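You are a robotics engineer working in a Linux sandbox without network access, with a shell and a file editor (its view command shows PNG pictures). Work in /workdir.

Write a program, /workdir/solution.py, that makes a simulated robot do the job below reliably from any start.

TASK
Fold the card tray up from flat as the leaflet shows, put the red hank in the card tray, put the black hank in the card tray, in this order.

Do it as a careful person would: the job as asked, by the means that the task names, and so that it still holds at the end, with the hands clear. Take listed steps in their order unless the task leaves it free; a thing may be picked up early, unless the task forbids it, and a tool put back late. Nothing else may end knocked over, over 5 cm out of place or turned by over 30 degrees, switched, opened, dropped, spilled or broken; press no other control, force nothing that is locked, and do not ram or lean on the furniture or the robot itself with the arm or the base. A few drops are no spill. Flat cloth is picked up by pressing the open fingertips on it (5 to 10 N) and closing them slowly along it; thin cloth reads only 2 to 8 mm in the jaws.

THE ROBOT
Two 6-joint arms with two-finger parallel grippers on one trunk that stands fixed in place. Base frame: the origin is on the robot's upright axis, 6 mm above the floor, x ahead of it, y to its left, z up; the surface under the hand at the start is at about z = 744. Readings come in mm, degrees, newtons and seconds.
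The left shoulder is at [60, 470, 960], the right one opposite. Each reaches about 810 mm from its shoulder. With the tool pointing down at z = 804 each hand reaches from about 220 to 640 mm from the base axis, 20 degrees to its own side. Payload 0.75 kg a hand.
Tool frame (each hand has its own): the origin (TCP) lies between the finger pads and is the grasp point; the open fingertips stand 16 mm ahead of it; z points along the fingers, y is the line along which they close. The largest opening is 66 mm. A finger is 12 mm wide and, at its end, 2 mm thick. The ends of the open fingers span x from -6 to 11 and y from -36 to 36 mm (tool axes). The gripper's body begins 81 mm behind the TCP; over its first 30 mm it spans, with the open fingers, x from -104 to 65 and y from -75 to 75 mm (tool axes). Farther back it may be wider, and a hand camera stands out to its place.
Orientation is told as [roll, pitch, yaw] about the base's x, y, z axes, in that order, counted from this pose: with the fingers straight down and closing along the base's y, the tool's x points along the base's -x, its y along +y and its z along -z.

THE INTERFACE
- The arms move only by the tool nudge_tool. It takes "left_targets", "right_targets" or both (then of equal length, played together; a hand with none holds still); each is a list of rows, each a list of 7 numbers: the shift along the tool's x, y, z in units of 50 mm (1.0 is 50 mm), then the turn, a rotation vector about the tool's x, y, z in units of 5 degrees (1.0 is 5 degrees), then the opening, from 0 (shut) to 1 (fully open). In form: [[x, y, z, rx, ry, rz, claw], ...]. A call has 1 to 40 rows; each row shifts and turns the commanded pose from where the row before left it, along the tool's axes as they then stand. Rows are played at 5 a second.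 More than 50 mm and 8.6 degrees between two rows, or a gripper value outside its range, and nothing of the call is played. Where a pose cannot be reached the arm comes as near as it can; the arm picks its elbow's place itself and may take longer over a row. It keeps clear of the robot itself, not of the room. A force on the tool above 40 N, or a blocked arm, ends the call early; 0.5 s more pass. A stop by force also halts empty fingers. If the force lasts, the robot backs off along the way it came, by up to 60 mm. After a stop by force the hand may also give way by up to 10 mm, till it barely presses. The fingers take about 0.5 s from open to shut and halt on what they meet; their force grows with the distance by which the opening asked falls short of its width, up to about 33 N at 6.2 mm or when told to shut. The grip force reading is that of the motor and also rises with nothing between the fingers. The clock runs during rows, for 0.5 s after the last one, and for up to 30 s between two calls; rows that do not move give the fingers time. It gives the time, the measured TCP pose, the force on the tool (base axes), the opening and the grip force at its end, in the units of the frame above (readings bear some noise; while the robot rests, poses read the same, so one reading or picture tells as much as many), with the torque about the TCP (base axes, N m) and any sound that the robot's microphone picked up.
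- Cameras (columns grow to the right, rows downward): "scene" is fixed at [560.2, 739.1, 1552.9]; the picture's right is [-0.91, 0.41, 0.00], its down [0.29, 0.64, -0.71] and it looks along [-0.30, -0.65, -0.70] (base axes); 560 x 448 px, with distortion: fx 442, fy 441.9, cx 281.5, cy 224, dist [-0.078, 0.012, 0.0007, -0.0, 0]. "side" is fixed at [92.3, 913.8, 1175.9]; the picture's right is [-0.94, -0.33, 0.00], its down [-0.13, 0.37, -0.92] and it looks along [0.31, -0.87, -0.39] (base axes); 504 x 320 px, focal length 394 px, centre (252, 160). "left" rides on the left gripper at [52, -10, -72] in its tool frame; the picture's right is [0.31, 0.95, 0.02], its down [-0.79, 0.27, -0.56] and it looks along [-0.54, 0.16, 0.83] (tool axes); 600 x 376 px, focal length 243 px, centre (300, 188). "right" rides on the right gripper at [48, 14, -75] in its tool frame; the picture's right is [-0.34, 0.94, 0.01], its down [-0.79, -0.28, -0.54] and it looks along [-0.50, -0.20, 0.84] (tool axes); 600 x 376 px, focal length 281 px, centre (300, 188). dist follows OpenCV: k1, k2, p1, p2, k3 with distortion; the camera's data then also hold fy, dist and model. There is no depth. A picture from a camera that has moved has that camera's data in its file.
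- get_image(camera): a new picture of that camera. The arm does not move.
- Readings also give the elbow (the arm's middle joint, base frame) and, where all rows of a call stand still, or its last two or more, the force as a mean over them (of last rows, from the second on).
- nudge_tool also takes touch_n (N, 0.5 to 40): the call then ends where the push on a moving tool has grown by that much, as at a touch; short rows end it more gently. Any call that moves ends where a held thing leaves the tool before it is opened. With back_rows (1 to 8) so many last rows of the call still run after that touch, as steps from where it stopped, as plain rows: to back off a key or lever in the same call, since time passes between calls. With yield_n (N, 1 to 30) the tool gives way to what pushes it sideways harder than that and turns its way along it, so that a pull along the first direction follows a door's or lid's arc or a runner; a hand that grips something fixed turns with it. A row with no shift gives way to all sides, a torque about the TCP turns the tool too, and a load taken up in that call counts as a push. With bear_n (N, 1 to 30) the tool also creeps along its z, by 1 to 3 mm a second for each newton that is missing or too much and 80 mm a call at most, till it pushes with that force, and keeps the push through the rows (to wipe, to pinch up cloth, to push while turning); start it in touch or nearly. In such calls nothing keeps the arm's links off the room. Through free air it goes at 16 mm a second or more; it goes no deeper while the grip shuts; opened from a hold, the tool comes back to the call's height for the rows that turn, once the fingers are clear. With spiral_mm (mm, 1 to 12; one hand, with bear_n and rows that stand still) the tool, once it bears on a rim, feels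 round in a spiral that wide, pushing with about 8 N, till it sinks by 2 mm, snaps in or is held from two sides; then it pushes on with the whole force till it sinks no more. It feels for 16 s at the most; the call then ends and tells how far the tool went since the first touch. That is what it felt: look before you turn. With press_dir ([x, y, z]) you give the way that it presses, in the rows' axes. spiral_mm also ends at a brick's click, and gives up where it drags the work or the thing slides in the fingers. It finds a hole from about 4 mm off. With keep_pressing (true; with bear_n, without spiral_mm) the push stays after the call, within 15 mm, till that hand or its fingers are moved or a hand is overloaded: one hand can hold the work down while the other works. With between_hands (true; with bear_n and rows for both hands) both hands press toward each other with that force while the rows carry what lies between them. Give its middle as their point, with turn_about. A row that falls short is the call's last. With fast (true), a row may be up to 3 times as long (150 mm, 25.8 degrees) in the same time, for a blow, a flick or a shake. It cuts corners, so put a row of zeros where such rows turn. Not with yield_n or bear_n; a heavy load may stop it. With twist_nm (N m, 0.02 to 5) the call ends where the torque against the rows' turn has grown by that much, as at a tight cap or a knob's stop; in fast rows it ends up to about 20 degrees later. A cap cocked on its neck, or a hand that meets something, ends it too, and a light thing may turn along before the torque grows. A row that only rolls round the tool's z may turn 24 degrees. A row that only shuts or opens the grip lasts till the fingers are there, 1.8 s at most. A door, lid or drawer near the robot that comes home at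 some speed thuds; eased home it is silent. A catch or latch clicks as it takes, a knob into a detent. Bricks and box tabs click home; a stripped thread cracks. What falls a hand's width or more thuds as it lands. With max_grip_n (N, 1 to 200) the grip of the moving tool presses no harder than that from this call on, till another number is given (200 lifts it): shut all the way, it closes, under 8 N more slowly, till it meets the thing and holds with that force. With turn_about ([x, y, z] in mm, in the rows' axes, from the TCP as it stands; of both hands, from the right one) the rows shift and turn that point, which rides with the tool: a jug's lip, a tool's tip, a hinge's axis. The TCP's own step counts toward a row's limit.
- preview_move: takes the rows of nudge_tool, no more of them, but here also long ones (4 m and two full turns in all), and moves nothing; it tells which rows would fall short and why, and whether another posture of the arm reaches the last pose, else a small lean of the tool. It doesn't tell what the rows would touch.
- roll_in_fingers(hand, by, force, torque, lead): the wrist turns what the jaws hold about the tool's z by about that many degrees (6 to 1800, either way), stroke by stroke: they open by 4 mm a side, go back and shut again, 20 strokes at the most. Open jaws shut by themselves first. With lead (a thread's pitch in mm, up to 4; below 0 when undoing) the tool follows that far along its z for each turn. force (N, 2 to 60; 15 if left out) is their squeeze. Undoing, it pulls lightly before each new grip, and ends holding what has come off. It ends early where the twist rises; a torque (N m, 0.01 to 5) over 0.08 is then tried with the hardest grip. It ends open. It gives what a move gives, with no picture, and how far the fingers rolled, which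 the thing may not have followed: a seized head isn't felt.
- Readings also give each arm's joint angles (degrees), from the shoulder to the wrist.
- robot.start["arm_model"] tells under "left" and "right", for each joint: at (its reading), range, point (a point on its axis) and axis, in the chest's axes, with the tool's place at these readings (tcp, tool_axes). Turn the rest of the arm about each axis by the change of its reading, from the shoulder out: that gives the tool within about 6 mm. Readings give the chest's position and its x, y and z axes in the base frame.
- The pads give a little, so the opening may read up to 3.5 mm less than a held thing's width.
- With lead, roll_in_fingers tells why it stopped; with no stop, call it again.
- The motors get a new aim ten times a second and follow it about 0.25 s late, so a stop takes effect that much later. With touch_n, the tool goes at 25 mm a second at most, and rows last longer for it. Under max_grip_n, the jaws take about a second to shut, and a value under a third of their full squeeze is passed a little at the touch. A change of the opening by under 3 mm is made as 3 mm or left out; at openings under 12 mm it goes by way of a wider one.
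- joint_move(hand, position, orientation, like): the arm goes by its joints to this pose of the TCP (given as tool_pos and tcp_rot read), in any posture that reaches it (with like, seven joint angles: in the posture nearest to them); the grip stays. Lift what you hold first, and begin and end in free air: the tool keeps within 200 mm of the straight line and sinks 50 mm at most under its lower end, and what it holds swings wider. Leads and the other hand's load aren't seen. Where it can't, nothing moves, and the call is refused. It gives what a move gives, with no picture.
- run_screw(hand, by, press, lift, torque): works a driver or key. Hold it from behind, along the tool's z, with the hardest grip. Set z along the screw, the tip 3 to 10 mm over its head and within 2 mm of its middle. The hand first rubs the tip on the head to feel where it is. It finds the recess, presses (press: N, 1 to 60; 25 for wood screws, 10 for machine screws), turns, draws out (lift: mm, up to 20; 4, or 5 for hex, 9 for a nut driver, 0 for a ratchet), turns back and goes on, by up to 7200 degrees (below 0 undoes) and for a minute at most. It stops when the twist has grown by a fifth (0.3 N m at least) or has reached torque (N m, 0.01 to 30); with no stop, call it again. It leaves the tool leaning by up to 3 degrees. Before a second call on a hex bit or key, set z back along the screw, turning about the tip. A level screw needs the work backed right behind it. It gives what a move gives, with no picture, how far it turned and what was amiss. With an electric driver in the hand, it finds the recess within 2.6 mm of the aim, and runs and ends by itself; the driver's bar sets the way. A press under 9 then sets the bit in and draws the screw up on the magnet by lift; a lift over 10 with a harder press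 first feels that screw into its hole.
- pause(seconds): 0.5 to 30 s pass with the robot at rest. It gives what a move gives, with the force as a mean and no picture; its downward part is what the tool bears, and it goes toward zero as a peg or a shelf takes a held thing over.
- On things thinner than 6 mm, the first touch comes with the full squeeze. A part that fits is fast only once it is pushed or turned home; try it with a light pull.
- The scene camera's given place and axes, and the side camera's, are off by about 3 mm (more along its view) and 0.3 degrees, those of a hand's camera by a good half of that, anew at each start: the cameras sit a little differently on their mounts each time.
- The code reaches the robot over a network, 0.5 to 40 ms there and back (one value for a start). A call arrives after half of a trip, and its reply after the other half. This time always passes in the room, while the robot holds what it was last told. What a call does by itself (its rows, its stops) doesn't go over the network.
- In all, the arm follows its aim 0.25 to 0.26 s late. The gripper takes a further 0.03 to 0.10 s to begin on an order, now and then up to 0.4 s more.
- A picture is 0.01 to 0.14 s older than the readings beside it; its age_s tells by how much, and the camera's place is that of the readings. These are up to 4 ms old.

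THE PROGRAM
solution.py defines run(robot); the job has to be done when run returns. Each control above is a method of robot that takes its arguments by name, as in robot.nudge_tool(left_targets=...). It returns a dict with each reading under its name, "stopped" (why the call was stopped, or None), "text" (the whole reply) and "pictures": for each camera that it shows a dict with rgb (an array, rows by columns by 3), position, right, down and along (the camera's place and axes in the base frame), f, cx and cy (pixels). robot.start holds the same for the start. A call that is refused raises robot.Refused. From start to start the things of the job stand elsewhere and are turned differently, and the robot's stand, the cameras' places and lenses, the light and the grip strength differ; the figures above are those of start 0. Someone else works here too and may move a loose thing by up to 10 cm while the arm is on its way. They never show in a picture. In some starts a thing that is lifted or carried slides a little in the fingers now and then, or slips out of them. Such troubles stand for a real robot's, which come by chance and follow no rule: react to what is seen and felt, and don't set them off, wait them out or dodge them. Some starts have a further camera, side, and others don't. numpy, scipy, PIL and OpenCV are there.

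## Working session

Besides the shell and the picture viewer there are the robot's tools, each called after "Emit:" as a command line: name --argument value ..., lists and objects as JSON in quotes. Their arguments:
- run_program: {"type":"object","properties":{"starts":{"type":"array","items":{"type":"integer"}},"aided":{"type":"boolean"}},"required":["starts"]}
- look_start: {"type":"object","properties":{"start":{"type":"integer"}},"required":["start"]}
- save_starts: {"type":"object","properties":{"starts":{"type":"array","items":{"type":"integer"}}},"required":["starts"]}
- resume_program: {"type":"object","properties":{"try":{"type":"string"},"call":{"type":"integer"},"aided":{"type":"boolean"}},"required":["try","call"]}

Start 0 reads:
time: 0.0
left_tool_pos: [368.7, 194.1, 1007.7]
left_tcp_rot: [0.5, 0.8, -0.1]
left_wrist_force: [0.3, -0.4, -0.2]
left_wrist_torque: [-0.01, -0.01, 0.0]
left_finger_gap: 65.9
left_grasp_force: 0.2
left_joint angles: [41.7, 11.7, 0.0, 84.8, 0.2, 84.4, 41.5]
left_elbow: [149.0, 391.0, 1241.8]
right_tool_pos: [271.0, -98.4, 1063.8]
right_tcp_rot: [-0.8, 0.5, 0.4]
right_wrist_force: [-0.2, 0.1, -0.8]
right_wrist_torque: [0.02, 0.03, 0.01]
right_finger_gap: 65.9
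right_grasp_force: 0.0
right_joint angles: [60.4, 14.3, 0.0, 70.4, 0.0, 96.3, 60.0]
right_elbow: [125.2, -355.0, 1235.9]
chest position: [0.1, -0.1, 959.9]
chest axes: [[1.0, 0.0, 0.0], [0.0, 1.0, 0.0], [0.0, 0.0, 1.0]]
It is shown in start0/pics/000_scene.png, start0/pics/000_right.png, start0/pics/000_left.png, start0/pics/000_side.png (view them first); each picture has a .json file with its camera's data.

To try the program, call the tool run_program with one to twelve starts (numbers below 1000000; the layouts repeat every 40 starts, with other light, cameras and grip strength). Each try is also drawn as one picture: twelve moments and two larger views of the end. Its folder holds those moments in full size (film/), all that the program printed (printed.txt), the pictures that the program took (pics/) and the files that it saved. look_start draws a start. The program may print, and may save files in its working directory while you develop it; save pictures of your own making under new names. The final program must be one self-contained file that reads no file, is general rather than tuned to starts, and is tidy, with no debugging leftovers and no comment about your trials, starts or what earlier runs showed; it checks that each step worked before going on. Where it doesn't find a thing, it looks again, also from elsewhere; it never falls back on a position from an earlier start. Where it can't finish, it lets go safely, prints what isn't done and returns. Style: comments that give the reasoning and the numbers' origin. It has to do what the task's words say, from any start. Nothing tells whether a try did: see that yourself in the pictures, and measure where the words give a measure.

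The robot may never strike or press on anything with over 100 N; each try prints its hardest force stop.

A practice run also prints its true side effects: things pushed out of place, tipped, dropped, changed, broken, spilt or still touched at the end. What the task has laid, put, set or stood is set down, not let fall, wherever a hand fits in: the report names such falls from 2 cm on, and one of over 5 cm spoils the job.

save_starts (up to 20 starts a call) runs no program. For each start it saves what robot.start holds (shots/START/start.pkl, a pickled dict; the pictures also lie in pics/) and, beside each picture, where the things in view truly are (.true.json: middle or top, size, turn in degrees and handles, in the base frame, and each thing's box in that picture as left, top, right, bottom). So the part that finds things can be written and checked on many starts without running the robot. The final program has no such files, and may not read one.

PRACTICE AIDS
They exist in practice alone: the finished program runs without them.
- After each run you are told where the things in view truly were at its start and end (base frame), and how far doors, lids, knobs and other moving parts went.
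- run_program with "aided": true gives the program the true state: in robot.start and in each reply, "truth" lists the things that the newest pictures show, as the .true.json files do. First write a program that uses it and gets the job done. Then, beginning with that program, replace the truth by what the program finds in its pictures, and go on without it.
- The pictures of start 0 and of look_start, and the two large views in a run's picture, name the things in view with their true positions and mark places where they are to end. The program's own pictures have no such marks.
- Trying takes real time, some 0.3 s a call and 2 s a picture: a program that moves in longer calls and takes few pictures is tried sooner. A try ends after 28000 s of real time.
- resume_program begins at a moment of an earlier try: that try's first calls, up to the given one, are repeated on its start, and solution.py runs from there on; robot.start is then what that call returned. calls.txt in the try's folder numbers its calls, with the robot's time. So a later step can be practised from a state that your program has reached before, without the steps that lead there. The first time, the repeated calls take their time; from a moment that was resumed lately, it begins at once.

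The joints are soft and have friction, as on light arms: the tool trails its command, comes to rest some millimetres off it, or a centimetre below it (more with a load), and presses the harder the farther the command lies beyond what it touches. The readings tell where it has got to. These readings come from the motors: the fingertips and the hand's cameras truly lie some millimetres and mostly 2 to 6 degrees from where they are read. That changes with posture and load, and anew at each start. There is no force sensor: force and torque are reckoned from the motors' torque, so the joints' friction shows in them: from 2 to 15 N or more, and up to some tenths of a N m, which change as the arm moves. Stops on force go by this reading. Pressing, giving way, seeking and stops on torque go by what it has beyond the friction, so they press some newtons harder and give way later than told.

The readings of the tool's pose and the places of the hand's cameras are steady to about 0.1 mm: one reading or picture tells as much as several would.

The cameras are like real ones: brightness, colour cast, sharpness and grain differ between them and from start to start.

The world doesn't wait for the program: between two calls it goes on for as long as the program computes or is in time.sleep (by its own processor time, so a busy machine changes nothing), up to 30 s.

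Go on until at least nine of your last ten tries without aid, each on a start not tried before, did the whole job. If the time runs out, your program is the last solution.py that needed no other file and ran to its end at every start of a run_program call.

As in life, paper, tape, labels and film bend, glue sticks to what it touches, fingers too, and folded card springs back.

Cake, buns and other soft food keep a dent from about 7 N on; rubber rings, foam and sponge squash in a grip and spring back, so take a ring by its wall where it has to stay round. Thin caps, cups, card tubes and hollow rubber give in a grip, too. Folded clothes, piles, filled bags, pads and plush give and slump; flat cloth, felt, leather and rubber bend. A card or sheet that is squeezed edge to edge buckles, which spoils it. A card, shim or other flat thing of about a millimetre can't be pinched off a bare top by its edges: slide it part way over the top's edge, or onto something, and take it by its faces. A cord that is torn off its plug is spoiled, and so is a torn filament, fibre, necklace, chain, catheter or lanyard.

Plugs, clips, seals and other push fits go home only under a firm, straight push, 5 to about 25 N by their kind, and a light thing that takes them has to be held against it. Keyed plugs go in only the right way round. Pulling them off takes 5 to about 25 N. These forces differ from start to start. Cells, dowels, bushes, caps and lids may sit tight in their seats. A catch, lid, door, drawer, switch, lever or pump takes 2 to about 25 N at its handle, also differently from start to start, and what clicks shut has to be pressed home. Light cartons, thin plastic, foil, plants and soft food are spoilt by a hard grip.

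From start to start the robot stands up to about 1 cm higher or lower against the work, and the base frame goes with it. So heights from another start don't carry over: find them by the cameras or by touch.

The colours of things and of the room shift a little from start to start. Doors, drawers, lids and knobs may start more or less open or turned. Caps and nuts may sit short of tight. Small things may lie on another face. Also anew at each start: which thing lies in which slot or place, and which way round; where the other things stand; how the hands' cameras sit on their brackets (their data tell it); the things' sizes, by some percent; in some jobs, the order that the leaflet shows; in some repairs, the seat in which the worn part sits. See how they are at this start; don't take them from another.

```bash
cd /workdir && ls -laR . | head -50 && cat start0/pics/*.json && nproc && free -g
```

```text
.:
total 16
drwxr-xr-x  4 agent agent 4096 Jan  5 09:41 .
drwxr-xr-x 22 root  root  4096 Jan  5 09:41 ..
drwxr-xr-x  2 agent agent 4096 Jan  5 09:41 pics
drwxr-xr-x  3 agent agent 4096 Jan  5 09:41 start0

./pics:
total 8
drwxr-xr-x 2 agent agent 4096 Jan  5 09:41 .
drwxr-xr-x 4 agent agent 4096 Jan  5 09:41 ..

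./start0:
total 12
drwxr-xr-x 3 agent agent 4096 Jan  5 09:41 .
drwxr-xr-x 4 agent agent 4096 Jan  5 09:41 ..
drwxr-xr-x 2 agent agent 4096 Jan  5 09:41 pics

./start0/pics:
total 1244
drwxr-xr-x 2 agent agent   4096 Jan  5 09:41 .
drwxr-xr-x 3 agent agent   4096 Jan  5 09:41 ..
-rw-r--r-- 1 agent agent    196 Jan  1  1970 000_left.json
-rw-r--r-- 1 agent agent 302583 Jan  1  1970 000_left.png
-rw-r--r-- 1 agent agent    198 Jan  1  1970 000_right.json
-rw-r--r-- 1 agent agent 304307 Jan  1  1970 000_right.png
-rw-r--r-- 1 agent agent    268 Jan  1  1970 000_scene.json
-rw-r--r-- 1 agent agent 410657 Jan  1  1970 000_scene.png
-rw-r--r-- 1 agent agent    195 Jan  1  1970 000_side.json
-rw-r--r-- 1 agent agent 224796 Jan  1  1970 000_side.png
{"position": [315.9, 183.5, 1080.7], "right": [-0.307, 0.9516, -0.0069], "down": [0.7939, 0.2601, 0.5496], "along": [0.5249, 0.1632, -0.8354], "f": 243.4, "cx": 300.0, "cy": 188.0, "age_s": 0.023}{"position": [224.0, -84.4, 1140.0], "right": [0.3382, 0.9406, -0.0283], "down": [0.7996, -0.2714, 0.5357], "along": [0.4962, -0.2038, -0.8439], "f": 281.2, "cx": 300.0, "cy": 188.0, "age_s": 0.041}{"position": [560.2, 739.1, 1552.9], "right": [-0.91, 0.4145, 0.0], "down": [0.2903, 0.6372, -0.7139], "along": [-0.2959, -0.6497, -0.7002], "f": 442.0, "cx": 281.5, "cy": 224.0, "fy": 441.9, "dist": [-0.078, 0.012, 0.0007, -0.0, 0], "model": "radial", "age_s": 0.062}{"position": [92.3, 913.8, 1175.9], "right": [-0.9431, -0.3325, 0.0], "down": [-0.1287, 0.3652, -0.922], "along": [0.3065, -0.8696, -0.3872], "f": 394.3, "cx": 252.0, "cy": 160.0, "age_s": 0.075}2
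               total        used        free      shared  buff/cache   available
Mem:               3           0           3           0           0           3
Swap:              0           0           0
```

View /workdir/start0/pics/000_scene.png

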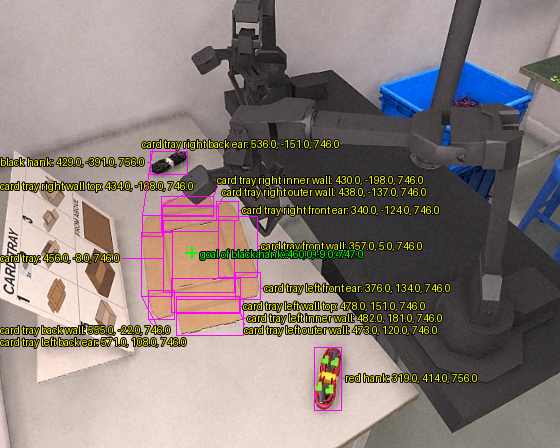

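View /workdir/start0/pics/000_right.png

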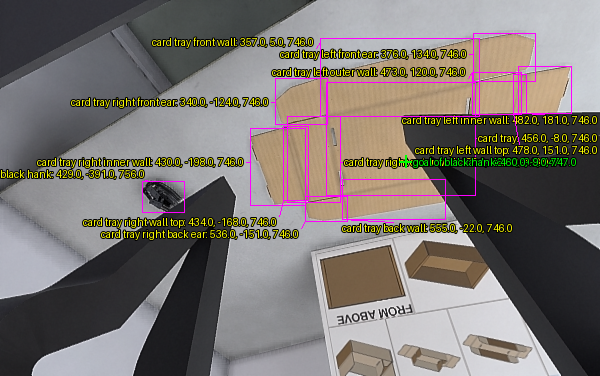

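View /workdir/start0/pics/000_left.png

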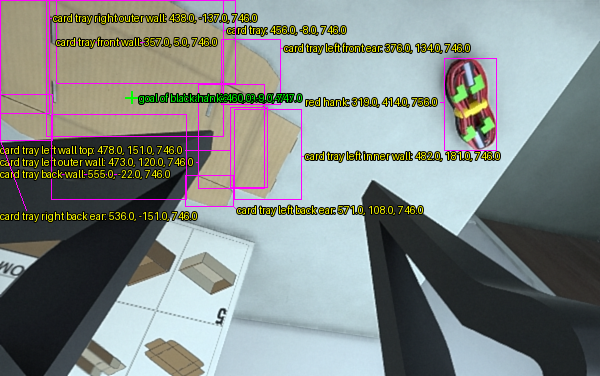

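View /workdir/start0/pics/000_side.png

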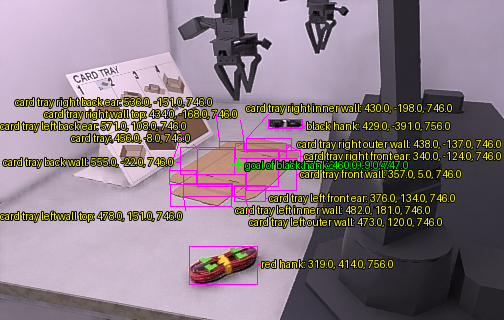

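Emit:
save_starts --starts '[0,1,2,3,4,5,6,7,8,9,10,11,12,13,14,15,16,17,18,19]'

```text
shots/0: start.pkl, pics/000_scene.true.json, pics/000_right.true.json, pics/000_left.true.json, pics/000_side.true.json
shots/1: start.pkl, pics/000_scene.true.json, pics/000_right.true.json, pics/000_left.true.json, pics/000_side.true.json
shots/2: start.pkl, pics/000_scene.true.json, pics/000_right.true.json, pics/000_left.true.json, pics/000_side.true.json
shots/3: start.pkl, pics/000_scene.true.json, pics/000_right.true.json, pics/000_left.true.json, pics/000_side.true.json
shots/4: start.pkl, pics/000_scene.true.json, pics/000_right.true.json, pics/000_left.true.json, pics/000_side.true.json
shots/5: start.pkl, pics/000_scene.true.json, pics/000_right.true.json, pics/000_left.true.json, pics/000_side.true.json
shots/6: start.pkl, pics/000_scene.true.json, pics/000_right.true.json, pics/000_left.true.json, pics/000_side.true.json
shots/7: start.pkl, pics/000_scene.true.json, pics/000_right.true.json, pics/000_left.true.json, pics/000_side.true.json
shots/8: start.pkl, pics/000_scene.true.json, pics/000_right.true.json, pics/000_left.true.json, pics/000_side.true.json
shots/9: start.pkl, pics/000_scene.true.json, pics/000_right.true.json, pics/000_left.true.json, pics/000_side.true.json
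shots/10: start.pkl, pics/000_scene.true.json, pics/000_right.true.json, pics/000_left.true.json, pics/000_side.true.json
shots/11: start.pkl, pics/000_scene.true.json, pics/000_right.true.json, pics/000_left.true.json, pics/000_side.true.json
shots/12: start.pkl, pics/000_scene.true.json, pics/000_right.true.json, pics/000_left.true.json, pics/000_side.true.json
shots/13: start.pkl, pics/000_scene.true.json, pics/000_right.true.json, pics/000_left.true.json, pics/000_side.true.json
shots/14: start.pkl, pics/000_scene.true.json, pics/000_right.true.json, pics/000_left.true.json, pics/000_side.true.json
shots/15: start.pkl, pics/000_scene.true.json, pics/000_right.true.json, pics/000_left.true.json, pics/000_side.true.json
shots/16: start.pkl, pics/000_scene.true.json, pics/000_right.true.json, pics/000_left.true.json, pics/000_side.true.json
shots/17: start.pkl, pics/000_scene.true.json, pics/000_right.true.json, pics/000_left.true.json, pics/000_side.true.json
shots/18: start.pkl, pics/000_scene.true.json, pics/000_right.true.json, pics/000_left.true.json, pics/000_side.true.json
shots/19: start.pkl, pics/000_scene.true.json, pics/000_right.true.json, pics/000_left.true.json, pics/000_side.true.json
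```

Emit:
save_starts --starts '[20,21,22,23,24,25,26,27,28,29,30,31,32,33,34,35,36,37,38,39]'

```text
shots/20: start.pkl, pics/000_scene.true.json, pics/000_right.true.json, pics/000_left.true.json, pics/000_side.true.json
shots/21: start.pkl, pics/000_scene.true.json, pics/000_right.true.json, pics/000_left.true.json, pics/000_side.true.json
shots/22: start.pkl, pics/000_scene.true.json, pics/000_right.true.json, pics/000_left.true.json, pics/000_side.true.json
shots/23: start.pkl, pics/000_scene.true.json, pics/000_right.true.json, pics/000_left.true.json, pics/000_side.true.json
shots/24: start.pkl, pics/000_scene.true.json, pics/000_right.true.json, pics/000_left.true.json, pics/000_side.true.json
shots/25: start.pkl, pics/000_scene.true.json, pics/000_right.true.json, pics/000_left.true.json, pics/000_side.true.json
shots/26: start.pkl, pics/000_scene.true.json, pics/000_right.true.json, pics/000_left.true.json, pics/000_side.true.json
shots/27: start.pkl, pics/000_scene.true.json, pics/000_right.true.json, pics/000_left.true.json, pics/000_side.true.json
shots/28: start.pkl, pics/000_scene.true.json, pics/000_right.true.json, pics/000_left.true.json, pics/000_side.true.json
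shots/29: start.pkl, pics/000_scene.true.json, pics/000_right.true.json, pics/000_left.true.json, pics/000_side.true.json
shots/30: start.pkl, pics/000_scene.true.json, pics/000_right.true.json, pics/000_left.true.json, pics/000_side.true.json
shots/31: start.pkl, pics/000_scene.true.json, pics/000_right.true.json, pics/000_left.true.json, pics/000_side.true.json
shots/32: start.pkl, pics/000_scene.true.json, pics/000_right.true.json, pics/000_left.true.json, pics/000_side.true.json
shots/33: start.pkl, pics/000_scene.true.json, pics/000_right.true.json, pics/000_left.true.json, pics/000_side.true.json
shots/34: start.pkl, pics/000_scene.true.json, pics/000_right.true.json, pics/000_left.true.json, pics/000_side.true.json
shots/35: start.pkl, pics/000_scene.true.json, pics/000_right.true.json, pics/000_left.true.json, pics/000_side.true.json
shots/36: start.pkl, pics/000_scene.true.json, pics/000_right.true.json, pics/000_left.true.json, pics/000_side.true.json
shots/37: start.pkl, pics/000_scene.true.json, pics/000_right.true.json, pics/000_left.true.json, pics/000_side.true.json
shots/38: start.pkl, pics/000_scene.true.json, pics/000_right.true.json, pics/000_left.true.json, pics/000_side.true.json
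shots/39: start.pkl, pics/000_scene.true.json, pics/000_right.true.json, pics/000_left.true.json, pics/000_side.true.json
```

```bash
cd /workdir && ls shots/0 shots/0/pics && cat shots/0/pics/000_scene.true.json && python3 -c "
import pickle
d=pickle.load(open('shots/0/start.pkl','rb'))
for k,v in d.items():
    if k=='pictures':
        for c,p in v.items(): print(c,{a:(b if a!='rgb' else b.shape) for a,b in p.items()})
    else: print(k,':',v)
"; python3 --version; pip list 2>/dev/null
```

```text
shots/0:
pics
start.pkl

shots/0/pics:
000_left.json
000_left.png
000_left.true.json
000_right.json
000_right.png
000_right.true.json
000_scene.json
000_scene.png
000_scene.true.json
000_side.json
000_side.png
000_side.true.json
{"time_s": 0.0, "things": [{"name": "card tray", "centre": [456.0, -8.0, 746.0], "size": [203.0, 144.0, 3.0], "yaw": -98.0, "tilt": 0, "foot_top_z": [744.0, 747.0], "box": [163, 220, 234, 292]}, {"name": "red hank", "centre": [319.0, 414.0, 756.0], "size": [126.0, 45.0, 23.0], "yaw": -129.0, "tilt": 0, "foot_top_z": [744.0, 767.0], "box": [314, 347, 341, 410]}, {"name": "card tray inside", "top": [460.0, -9.0, 747.0], "size": [159.0, 117.0], "yaw": -98.0}, {"name": "black hank", "centre": [429.0, -391.0, 756.0], "size": [126.0, 45.0, 23.0], "yaw": -161.0, "tilt": 0, "foot_top_z": [744.0, 767.0], "box": [150, 151, 187, 174]}, {"name": "card tray left front ear", "centre": [376.0, 134.0, 746.0], "handles": [[383.0, 161.0, 746.0]], "moves": "turns", "axis": [0.99, -0.14, 0.0], "pivot": [370.0, 103.0, 746.0], "now": 0.0, "shut_open": [90.0, 0.0], "box": [235, 272, 260, 299]}, {"name": "card tray left inner wall", "centre": [482.0, 181.0, 746.0], "handles": [[484.0, 201.0, 746.0]], "moves": "turns", "axis": [0.99, -0.14, 0.0], "pivot": [478.0, 154.0, 746.0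], "now": 0.0, "shut_open": [90.0, 0.0], "box": [176, 299, 243, 335]}, {"name": "card tray left wall top", "centre": [478.0, 151.0, 746.0], "moves": "turns", "axis": [0.99, -0.14, 0.0], "pivot": [477.0, 148.0, 746.0], "now": 0.0, "shut_open": [90.0, 0.0], "box": [176, 296, 239, 313]}, {"name": "card tray left outer wall", "centre": [473.0, 120.0, 746.0], "moves": "turns", "axis": [0.99, -0.14, 0.0], "pivot": [470.0, 92.0, 746.0], "now": 0.0, "shut_open": [90.0, 0.0], "box": [171, 278, 240, 312]}, {"name": "card tray front wall", "centre": [357.0, 5.0, 746.0], "moves": "turns", "axis": [0.14, 0.99, 0.0], "pivot": [385.0, 1.0, 746.0], "now": 0.0, "shut_open": [90.0, 0.0], "box": [218, 216, 257, 277]}, {"name": "card tray right front ear", "centre": [340.0, -124.0, 746.0], "handles": [[340.0, -152.0, 746.0]], "moves": "turns", "axis": [-0.99, 0.14, 0.0], "pivot": [343.0, -92.0, 746.0], "now": 0.0, "shut_open": [90.0, 0.0], "box": [216, 201, 238, 220]}, {"name": "card tray left back ear", "centre": [571.0, 108.0, 746.0], "handles": [[571.0, 135.0, 746.0]], "moves": "turns", "axis": [0.99, -0.14, 0.0], "pivot": [569.0, 75.0, 746.0], "now": 0.0, "shut_open": [90.0, 0.0], "box": [148, 290, 174, 319]}, {"name": "card tray right outer wall", "centre": [438.0, -137.0, 746.0], "moves": "turns", "axis": [-0.99, 0.14, 0.0], "pivot": [442.0, -109.0, 746.0], "now": 0.0, "shut_open": [90.0, 0.0], "box": [161, 206, 218, 231]}, {"name": "card tray right wall top", "centre": [434.0, -168.0, 746.0], "moves": "turns", "axis": [-0.99, 0.14, 0.0], "pivot": [434.0, -164.0, 746.0], "now": 0.0, "shut_open": [90.0, 0.0], "box": [162, 205, 213, 216]}, {"name": "card tray right inner wall", "centre": [430.0, -198.0, 746.0], "handles": [[427.0, -217.0, 746.0]], "moves": "turns", "axis": [-0.99, 0.14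, 0.0], "pivot": [434.0, -171.0, 746.0], "now": 0.0, "shut_open": [90.0, 0.0], "box": [161, 196, 213, 215]}, {"name": "card tray back wall", "centre": [555.0, -22.0, 746.0], "moves": "turns", "axis": [-0.14, -0.99, 0.0], "pivot": [527.0, -18.0, 746.0], "now": 0.0, "shut_open": [90.0, 0.0], "box": [141, 232, 172, 296]}, {"name": "card tray right back ear", "centre": [536.0, -151.0, 746.0], "handles": [[528.0, -178.0, 746.0]], "moves": "turns", "axis": [-0.99, 0.14, 0.0], "pivot": [542.0, -119.0, 746.0], "now": 0.0, "shut_open": [90.0, 0.0], "box": [142, 215, 162, 236]}]}stopped : None
text : time: 0.0
left_tool_pos: [368.7, 194.1, 1007.7]
left_tcp_rot: [0.5, 0.8, -0.1]
left_wrist_force: [0.3, -0.4, -0.2]
left_wrist_torque: [-0.01, -0.01, 0.0]
left_finger_gap: 65.9
left_grasp_force: 0.2
left_joint angles: [41.7, 11.7, 0.0, 84.8, 0.2, 84.4, 41.5]
left_elbow: [149.0, 391.0, 1241.8]
right_tool_pos: [271.0, -98.4, 1063.8]
right_tcp_rot: [-0.8, 0.5, 0.4]
right_wrist_force: [-0.2, 0.1, -0.8]
right_wrist_torque: [0.02, 0.03, 0.01]
right_finger_gap: 65.9
right_grasp_force: 0.0
right_joint angles: [60.4, 14.3, 0.0, 70.4, 0.0, 96.3, 60.0]
right_elbow: [125.2, -355.0, 1235.9]
chest position: [0.1, -0.1, 959.9]
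chest axes: [[1.0, 0.0, 0.0], [0.0, 1.0, 0.0], [0.0, 0.0, 1.0]]
time : 0.0
left_tool_pos : [368.7, 194.1, 1007.7]
left_tcp_rot : [0.5, 0.8, -0.1]
left_wrist_force : [0.3, -0.4, -0.2]
left_wrist_torque : [-0.01, -0.01, 0.0]
left_finger_gap : 65.9
left_grasp_force : 0.2
left_joint angles : [41.7, 11.7, 0.0, 84.8, 0.2, 84.4, 41.5]
left_elbow : [149.0, 391.0, 1241.8]
right_tool_pos : [271.0, -98.4, 1063.8]
right_tcp_rot : [-0.8, 0.5, 0.4]
right_wrist_force : [-0.2, 0.1, -0.8]
right_wrist_torque : [0.02, 0.03, 0.01]
right_finger_gap : 65.9
right_grasp_force : 0.0
right_joint angles : [60.4, 14.3, 0.0, 70.4, 0.0, 96.3, 60.0]
right_elbow : [125.2, -355.0, 1235.9]
chest position : [0.1, -0.1, 959.9]
chest axes : [[1.0, 0.0, 0.0], [0.0, 1.0, 0.0], [0.0, 0.0, 1.0]]
scene {'position': array([ 560.2,  739.1, 1552.9]), 'right': array([-0.91  ,  0.4145,  0.    ]), 'down': array([ 0.2903,  0.6372, -0.7139]), 'along': array([-0.2959, -0.6497, -0.7002]), 'f': 442.0, 'cx': 281.5, 'cy': 224.0, 'fy': 441.9, 'dist': array([-0.078 ,  0.012 ,  0.0007, -0.    ,  0.    ]), 'model': 'radial', 'age_s': 0.062, 'rgb': (448, 560, 3)}
right {'position': array([ 224. ,  -84.4, 1140. ]), 'right': array([ 0.3382,  0.9406, -0.0283]), 'down': array([ 0.7996, -0.2714,  0.5357]), 'along': array([ 0.4962, -0.2038, -0.8439]), 'f': 281.2, 'cx': 300.0, 'cy': 188.0, 'age_s': 0.041, 'rgb': (376, 600, 3)}
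left {'position': array([ 315.9,  183.5, 1080.7]), 'right': array([-0.307 ,  0.9516, -0.0069]), 'down': array([0.7939, 0.2601, 0.5496]), 'along': array([ 0.5249,  0.1632, -0.8354]), 'f': 243.4, 'cx': 300.0, 'cy': 188.0, 'age_s': 0.023, 'rgb': (376, 600, 3)}
side {'position': array([  92.3,  913.8, 1175.9]), 'right': array([-0.9431, -0.3325,  0.    ]), 'down': array([-0.1287,  0.3652, -0.922 ]), 'along': array([ 0.3065, -0.8696, -0.3872]), 'f': 394.3, 'cx': 252.0, 'cy': 160.0, 'age_s': 0.075, 'rgb': (320, 504, 3)}
arm_model : {'left': {'at': [41.72, 11.75, 0.0, 84.8, 0.15, 84.44, 41.54], 'range': [[-175.0, 175.0], [-104.0, 70.0], [0.0, 0.0], [2.0, 178.0], [-175.0, 175.0], [-105.0, 126.0], [-175.0, 175.0]], 'point': [[60.0, 470.0, -48.1], [60.0, 470.0, 0.0], [60.0, 470.0, 0.0], [149.1, 390.5, 281.6], [297.4, 258.3, 258.8], [371.6, 192.2, 247.4], [370.0, 193.2, 142.7]], 'axis': [[0.0, 0.0, -1.0], [0.6655, 0.7464, 0.0], [0.0, 0.0, 0.0], [0.6655, 0.7464, 0.0], [-0.7415, 0.6612, 0.114], [0.6653, 0.7466, -0.0027], [0.0146, -0.0094, 0.9999]], 'slides': [False, False, False, False, False, False, False], 'tcp': [368.7, 194.1, 47.7], 'tool_axes': [[-0.9999, 0.0021, 0.0138], [0.0022, 1.0, 0.0094], [-0.0138, 0.0094, -0.9999]]}, 'right': {'at': [60.42, 14.34, 0.0, 70.36, 0.04, 96.29, 60.01], 'range': [[-175.0, 175.0], [-104.0, 70.0], [0.0, 0.0], [2.0, 178.0], [-175.0, 175.0], [-105.0, 126.0], [-175.0, 175.0]], 'point': [[60.0, -470.0, -48.0], [60.0, -470.0, 0.0], [60.0, -470.0, 0.0], [125.2, -355.2, 275.9], [223.5, -182.0, 294.4], [272.6, -95.4, 303.6], [271.7, -97.0, 198.9]], 'axis': [[0.0, 0.0, 1.0], [-0.8697, 0.4936, 0.0], [0.0, 0.0, 0.0], [-0.8697, 0.4936, 0.0], [0.4915, 0.866, 0.0923], [-0.8697, 0.4936, 0.0007], [-0.0092, -0.0148, -0.9998]], 'slides': [False, False, False, False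, False, False, False], 'tcp': [270.9, -98.4, 103.9], 'tool_axes': [[-0.9999, -0.0064, 0.0085], [-0.0065, 0.9999, -0.0148], [-0.0084, -0.0148, -0.9999]]}}
Python 3.13.15
```

```bash
cd /workdir && mkdir -p tmp && cat > view.py <<'E'
import sys,pickle,cv2,numpy as np
def load(s): return pickle.load(open(f'/workdir/shots/{s}/start.pkl','rb'))
def save(name,rgb,scale=1):
    if scale!=1: rgb=cv2.resize(rgb,None,fx=scale,fy=scale,interpolation=cv2.INTER_CUBIC)
    cv2.imwrite('/workdir/tmp/'+name,rgb[...,::-1])
E
python3 -c "
from view import *
d=load(0)
save('a.png',d['pictures']['scene']['rgb'],2.5)
save('b.png',d['pictures']['right']['rgb'][::-1,::-1].copy(),2.5)
save('c.png',d['pictures']['side']['rgb'],2.5)
ims=[load(s)['pictures']['scene']['rgb'] for s in range(12)]
print([i.shape for i in ims])
save('d.png',np.vstack([np.hstack(ims[i*4:i*4+4]) for i in range(3)]),0.9)
import scipy; print(scipy.__version__,cv2.__version__,np.__version__)
"; python3 -c "import mujoco"; python3 -c "import matplotlib"; which gcc g++
```

```text
[(448, 560, 3), (448, 560, 3), (448, 560, 3), (448, 560, 3), (448, 560, 3), (448, 560, 3), (448, 560, 3), (448, 560, 3), (448, 560, 3), (448, 560, 3), (448, 560, 3), (448, 560, 3)]
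1.16.1 4.12.0 2.3.5Traceback (most recent call last):
  File "<string>", line 1, in <module>
    import matplotlib
ModuleNotFoundError: No module named 'matplotlib'
which: no gcc in (/usr/local/sbin:/usr/local/bin:/usr/sbin:/usr/bin:/sbin:/bin)
which: no g++ in (/usr/local/sbin:/usr/local/bin:/usr/sbin:/usr/bin:/sbin:/bin)
```

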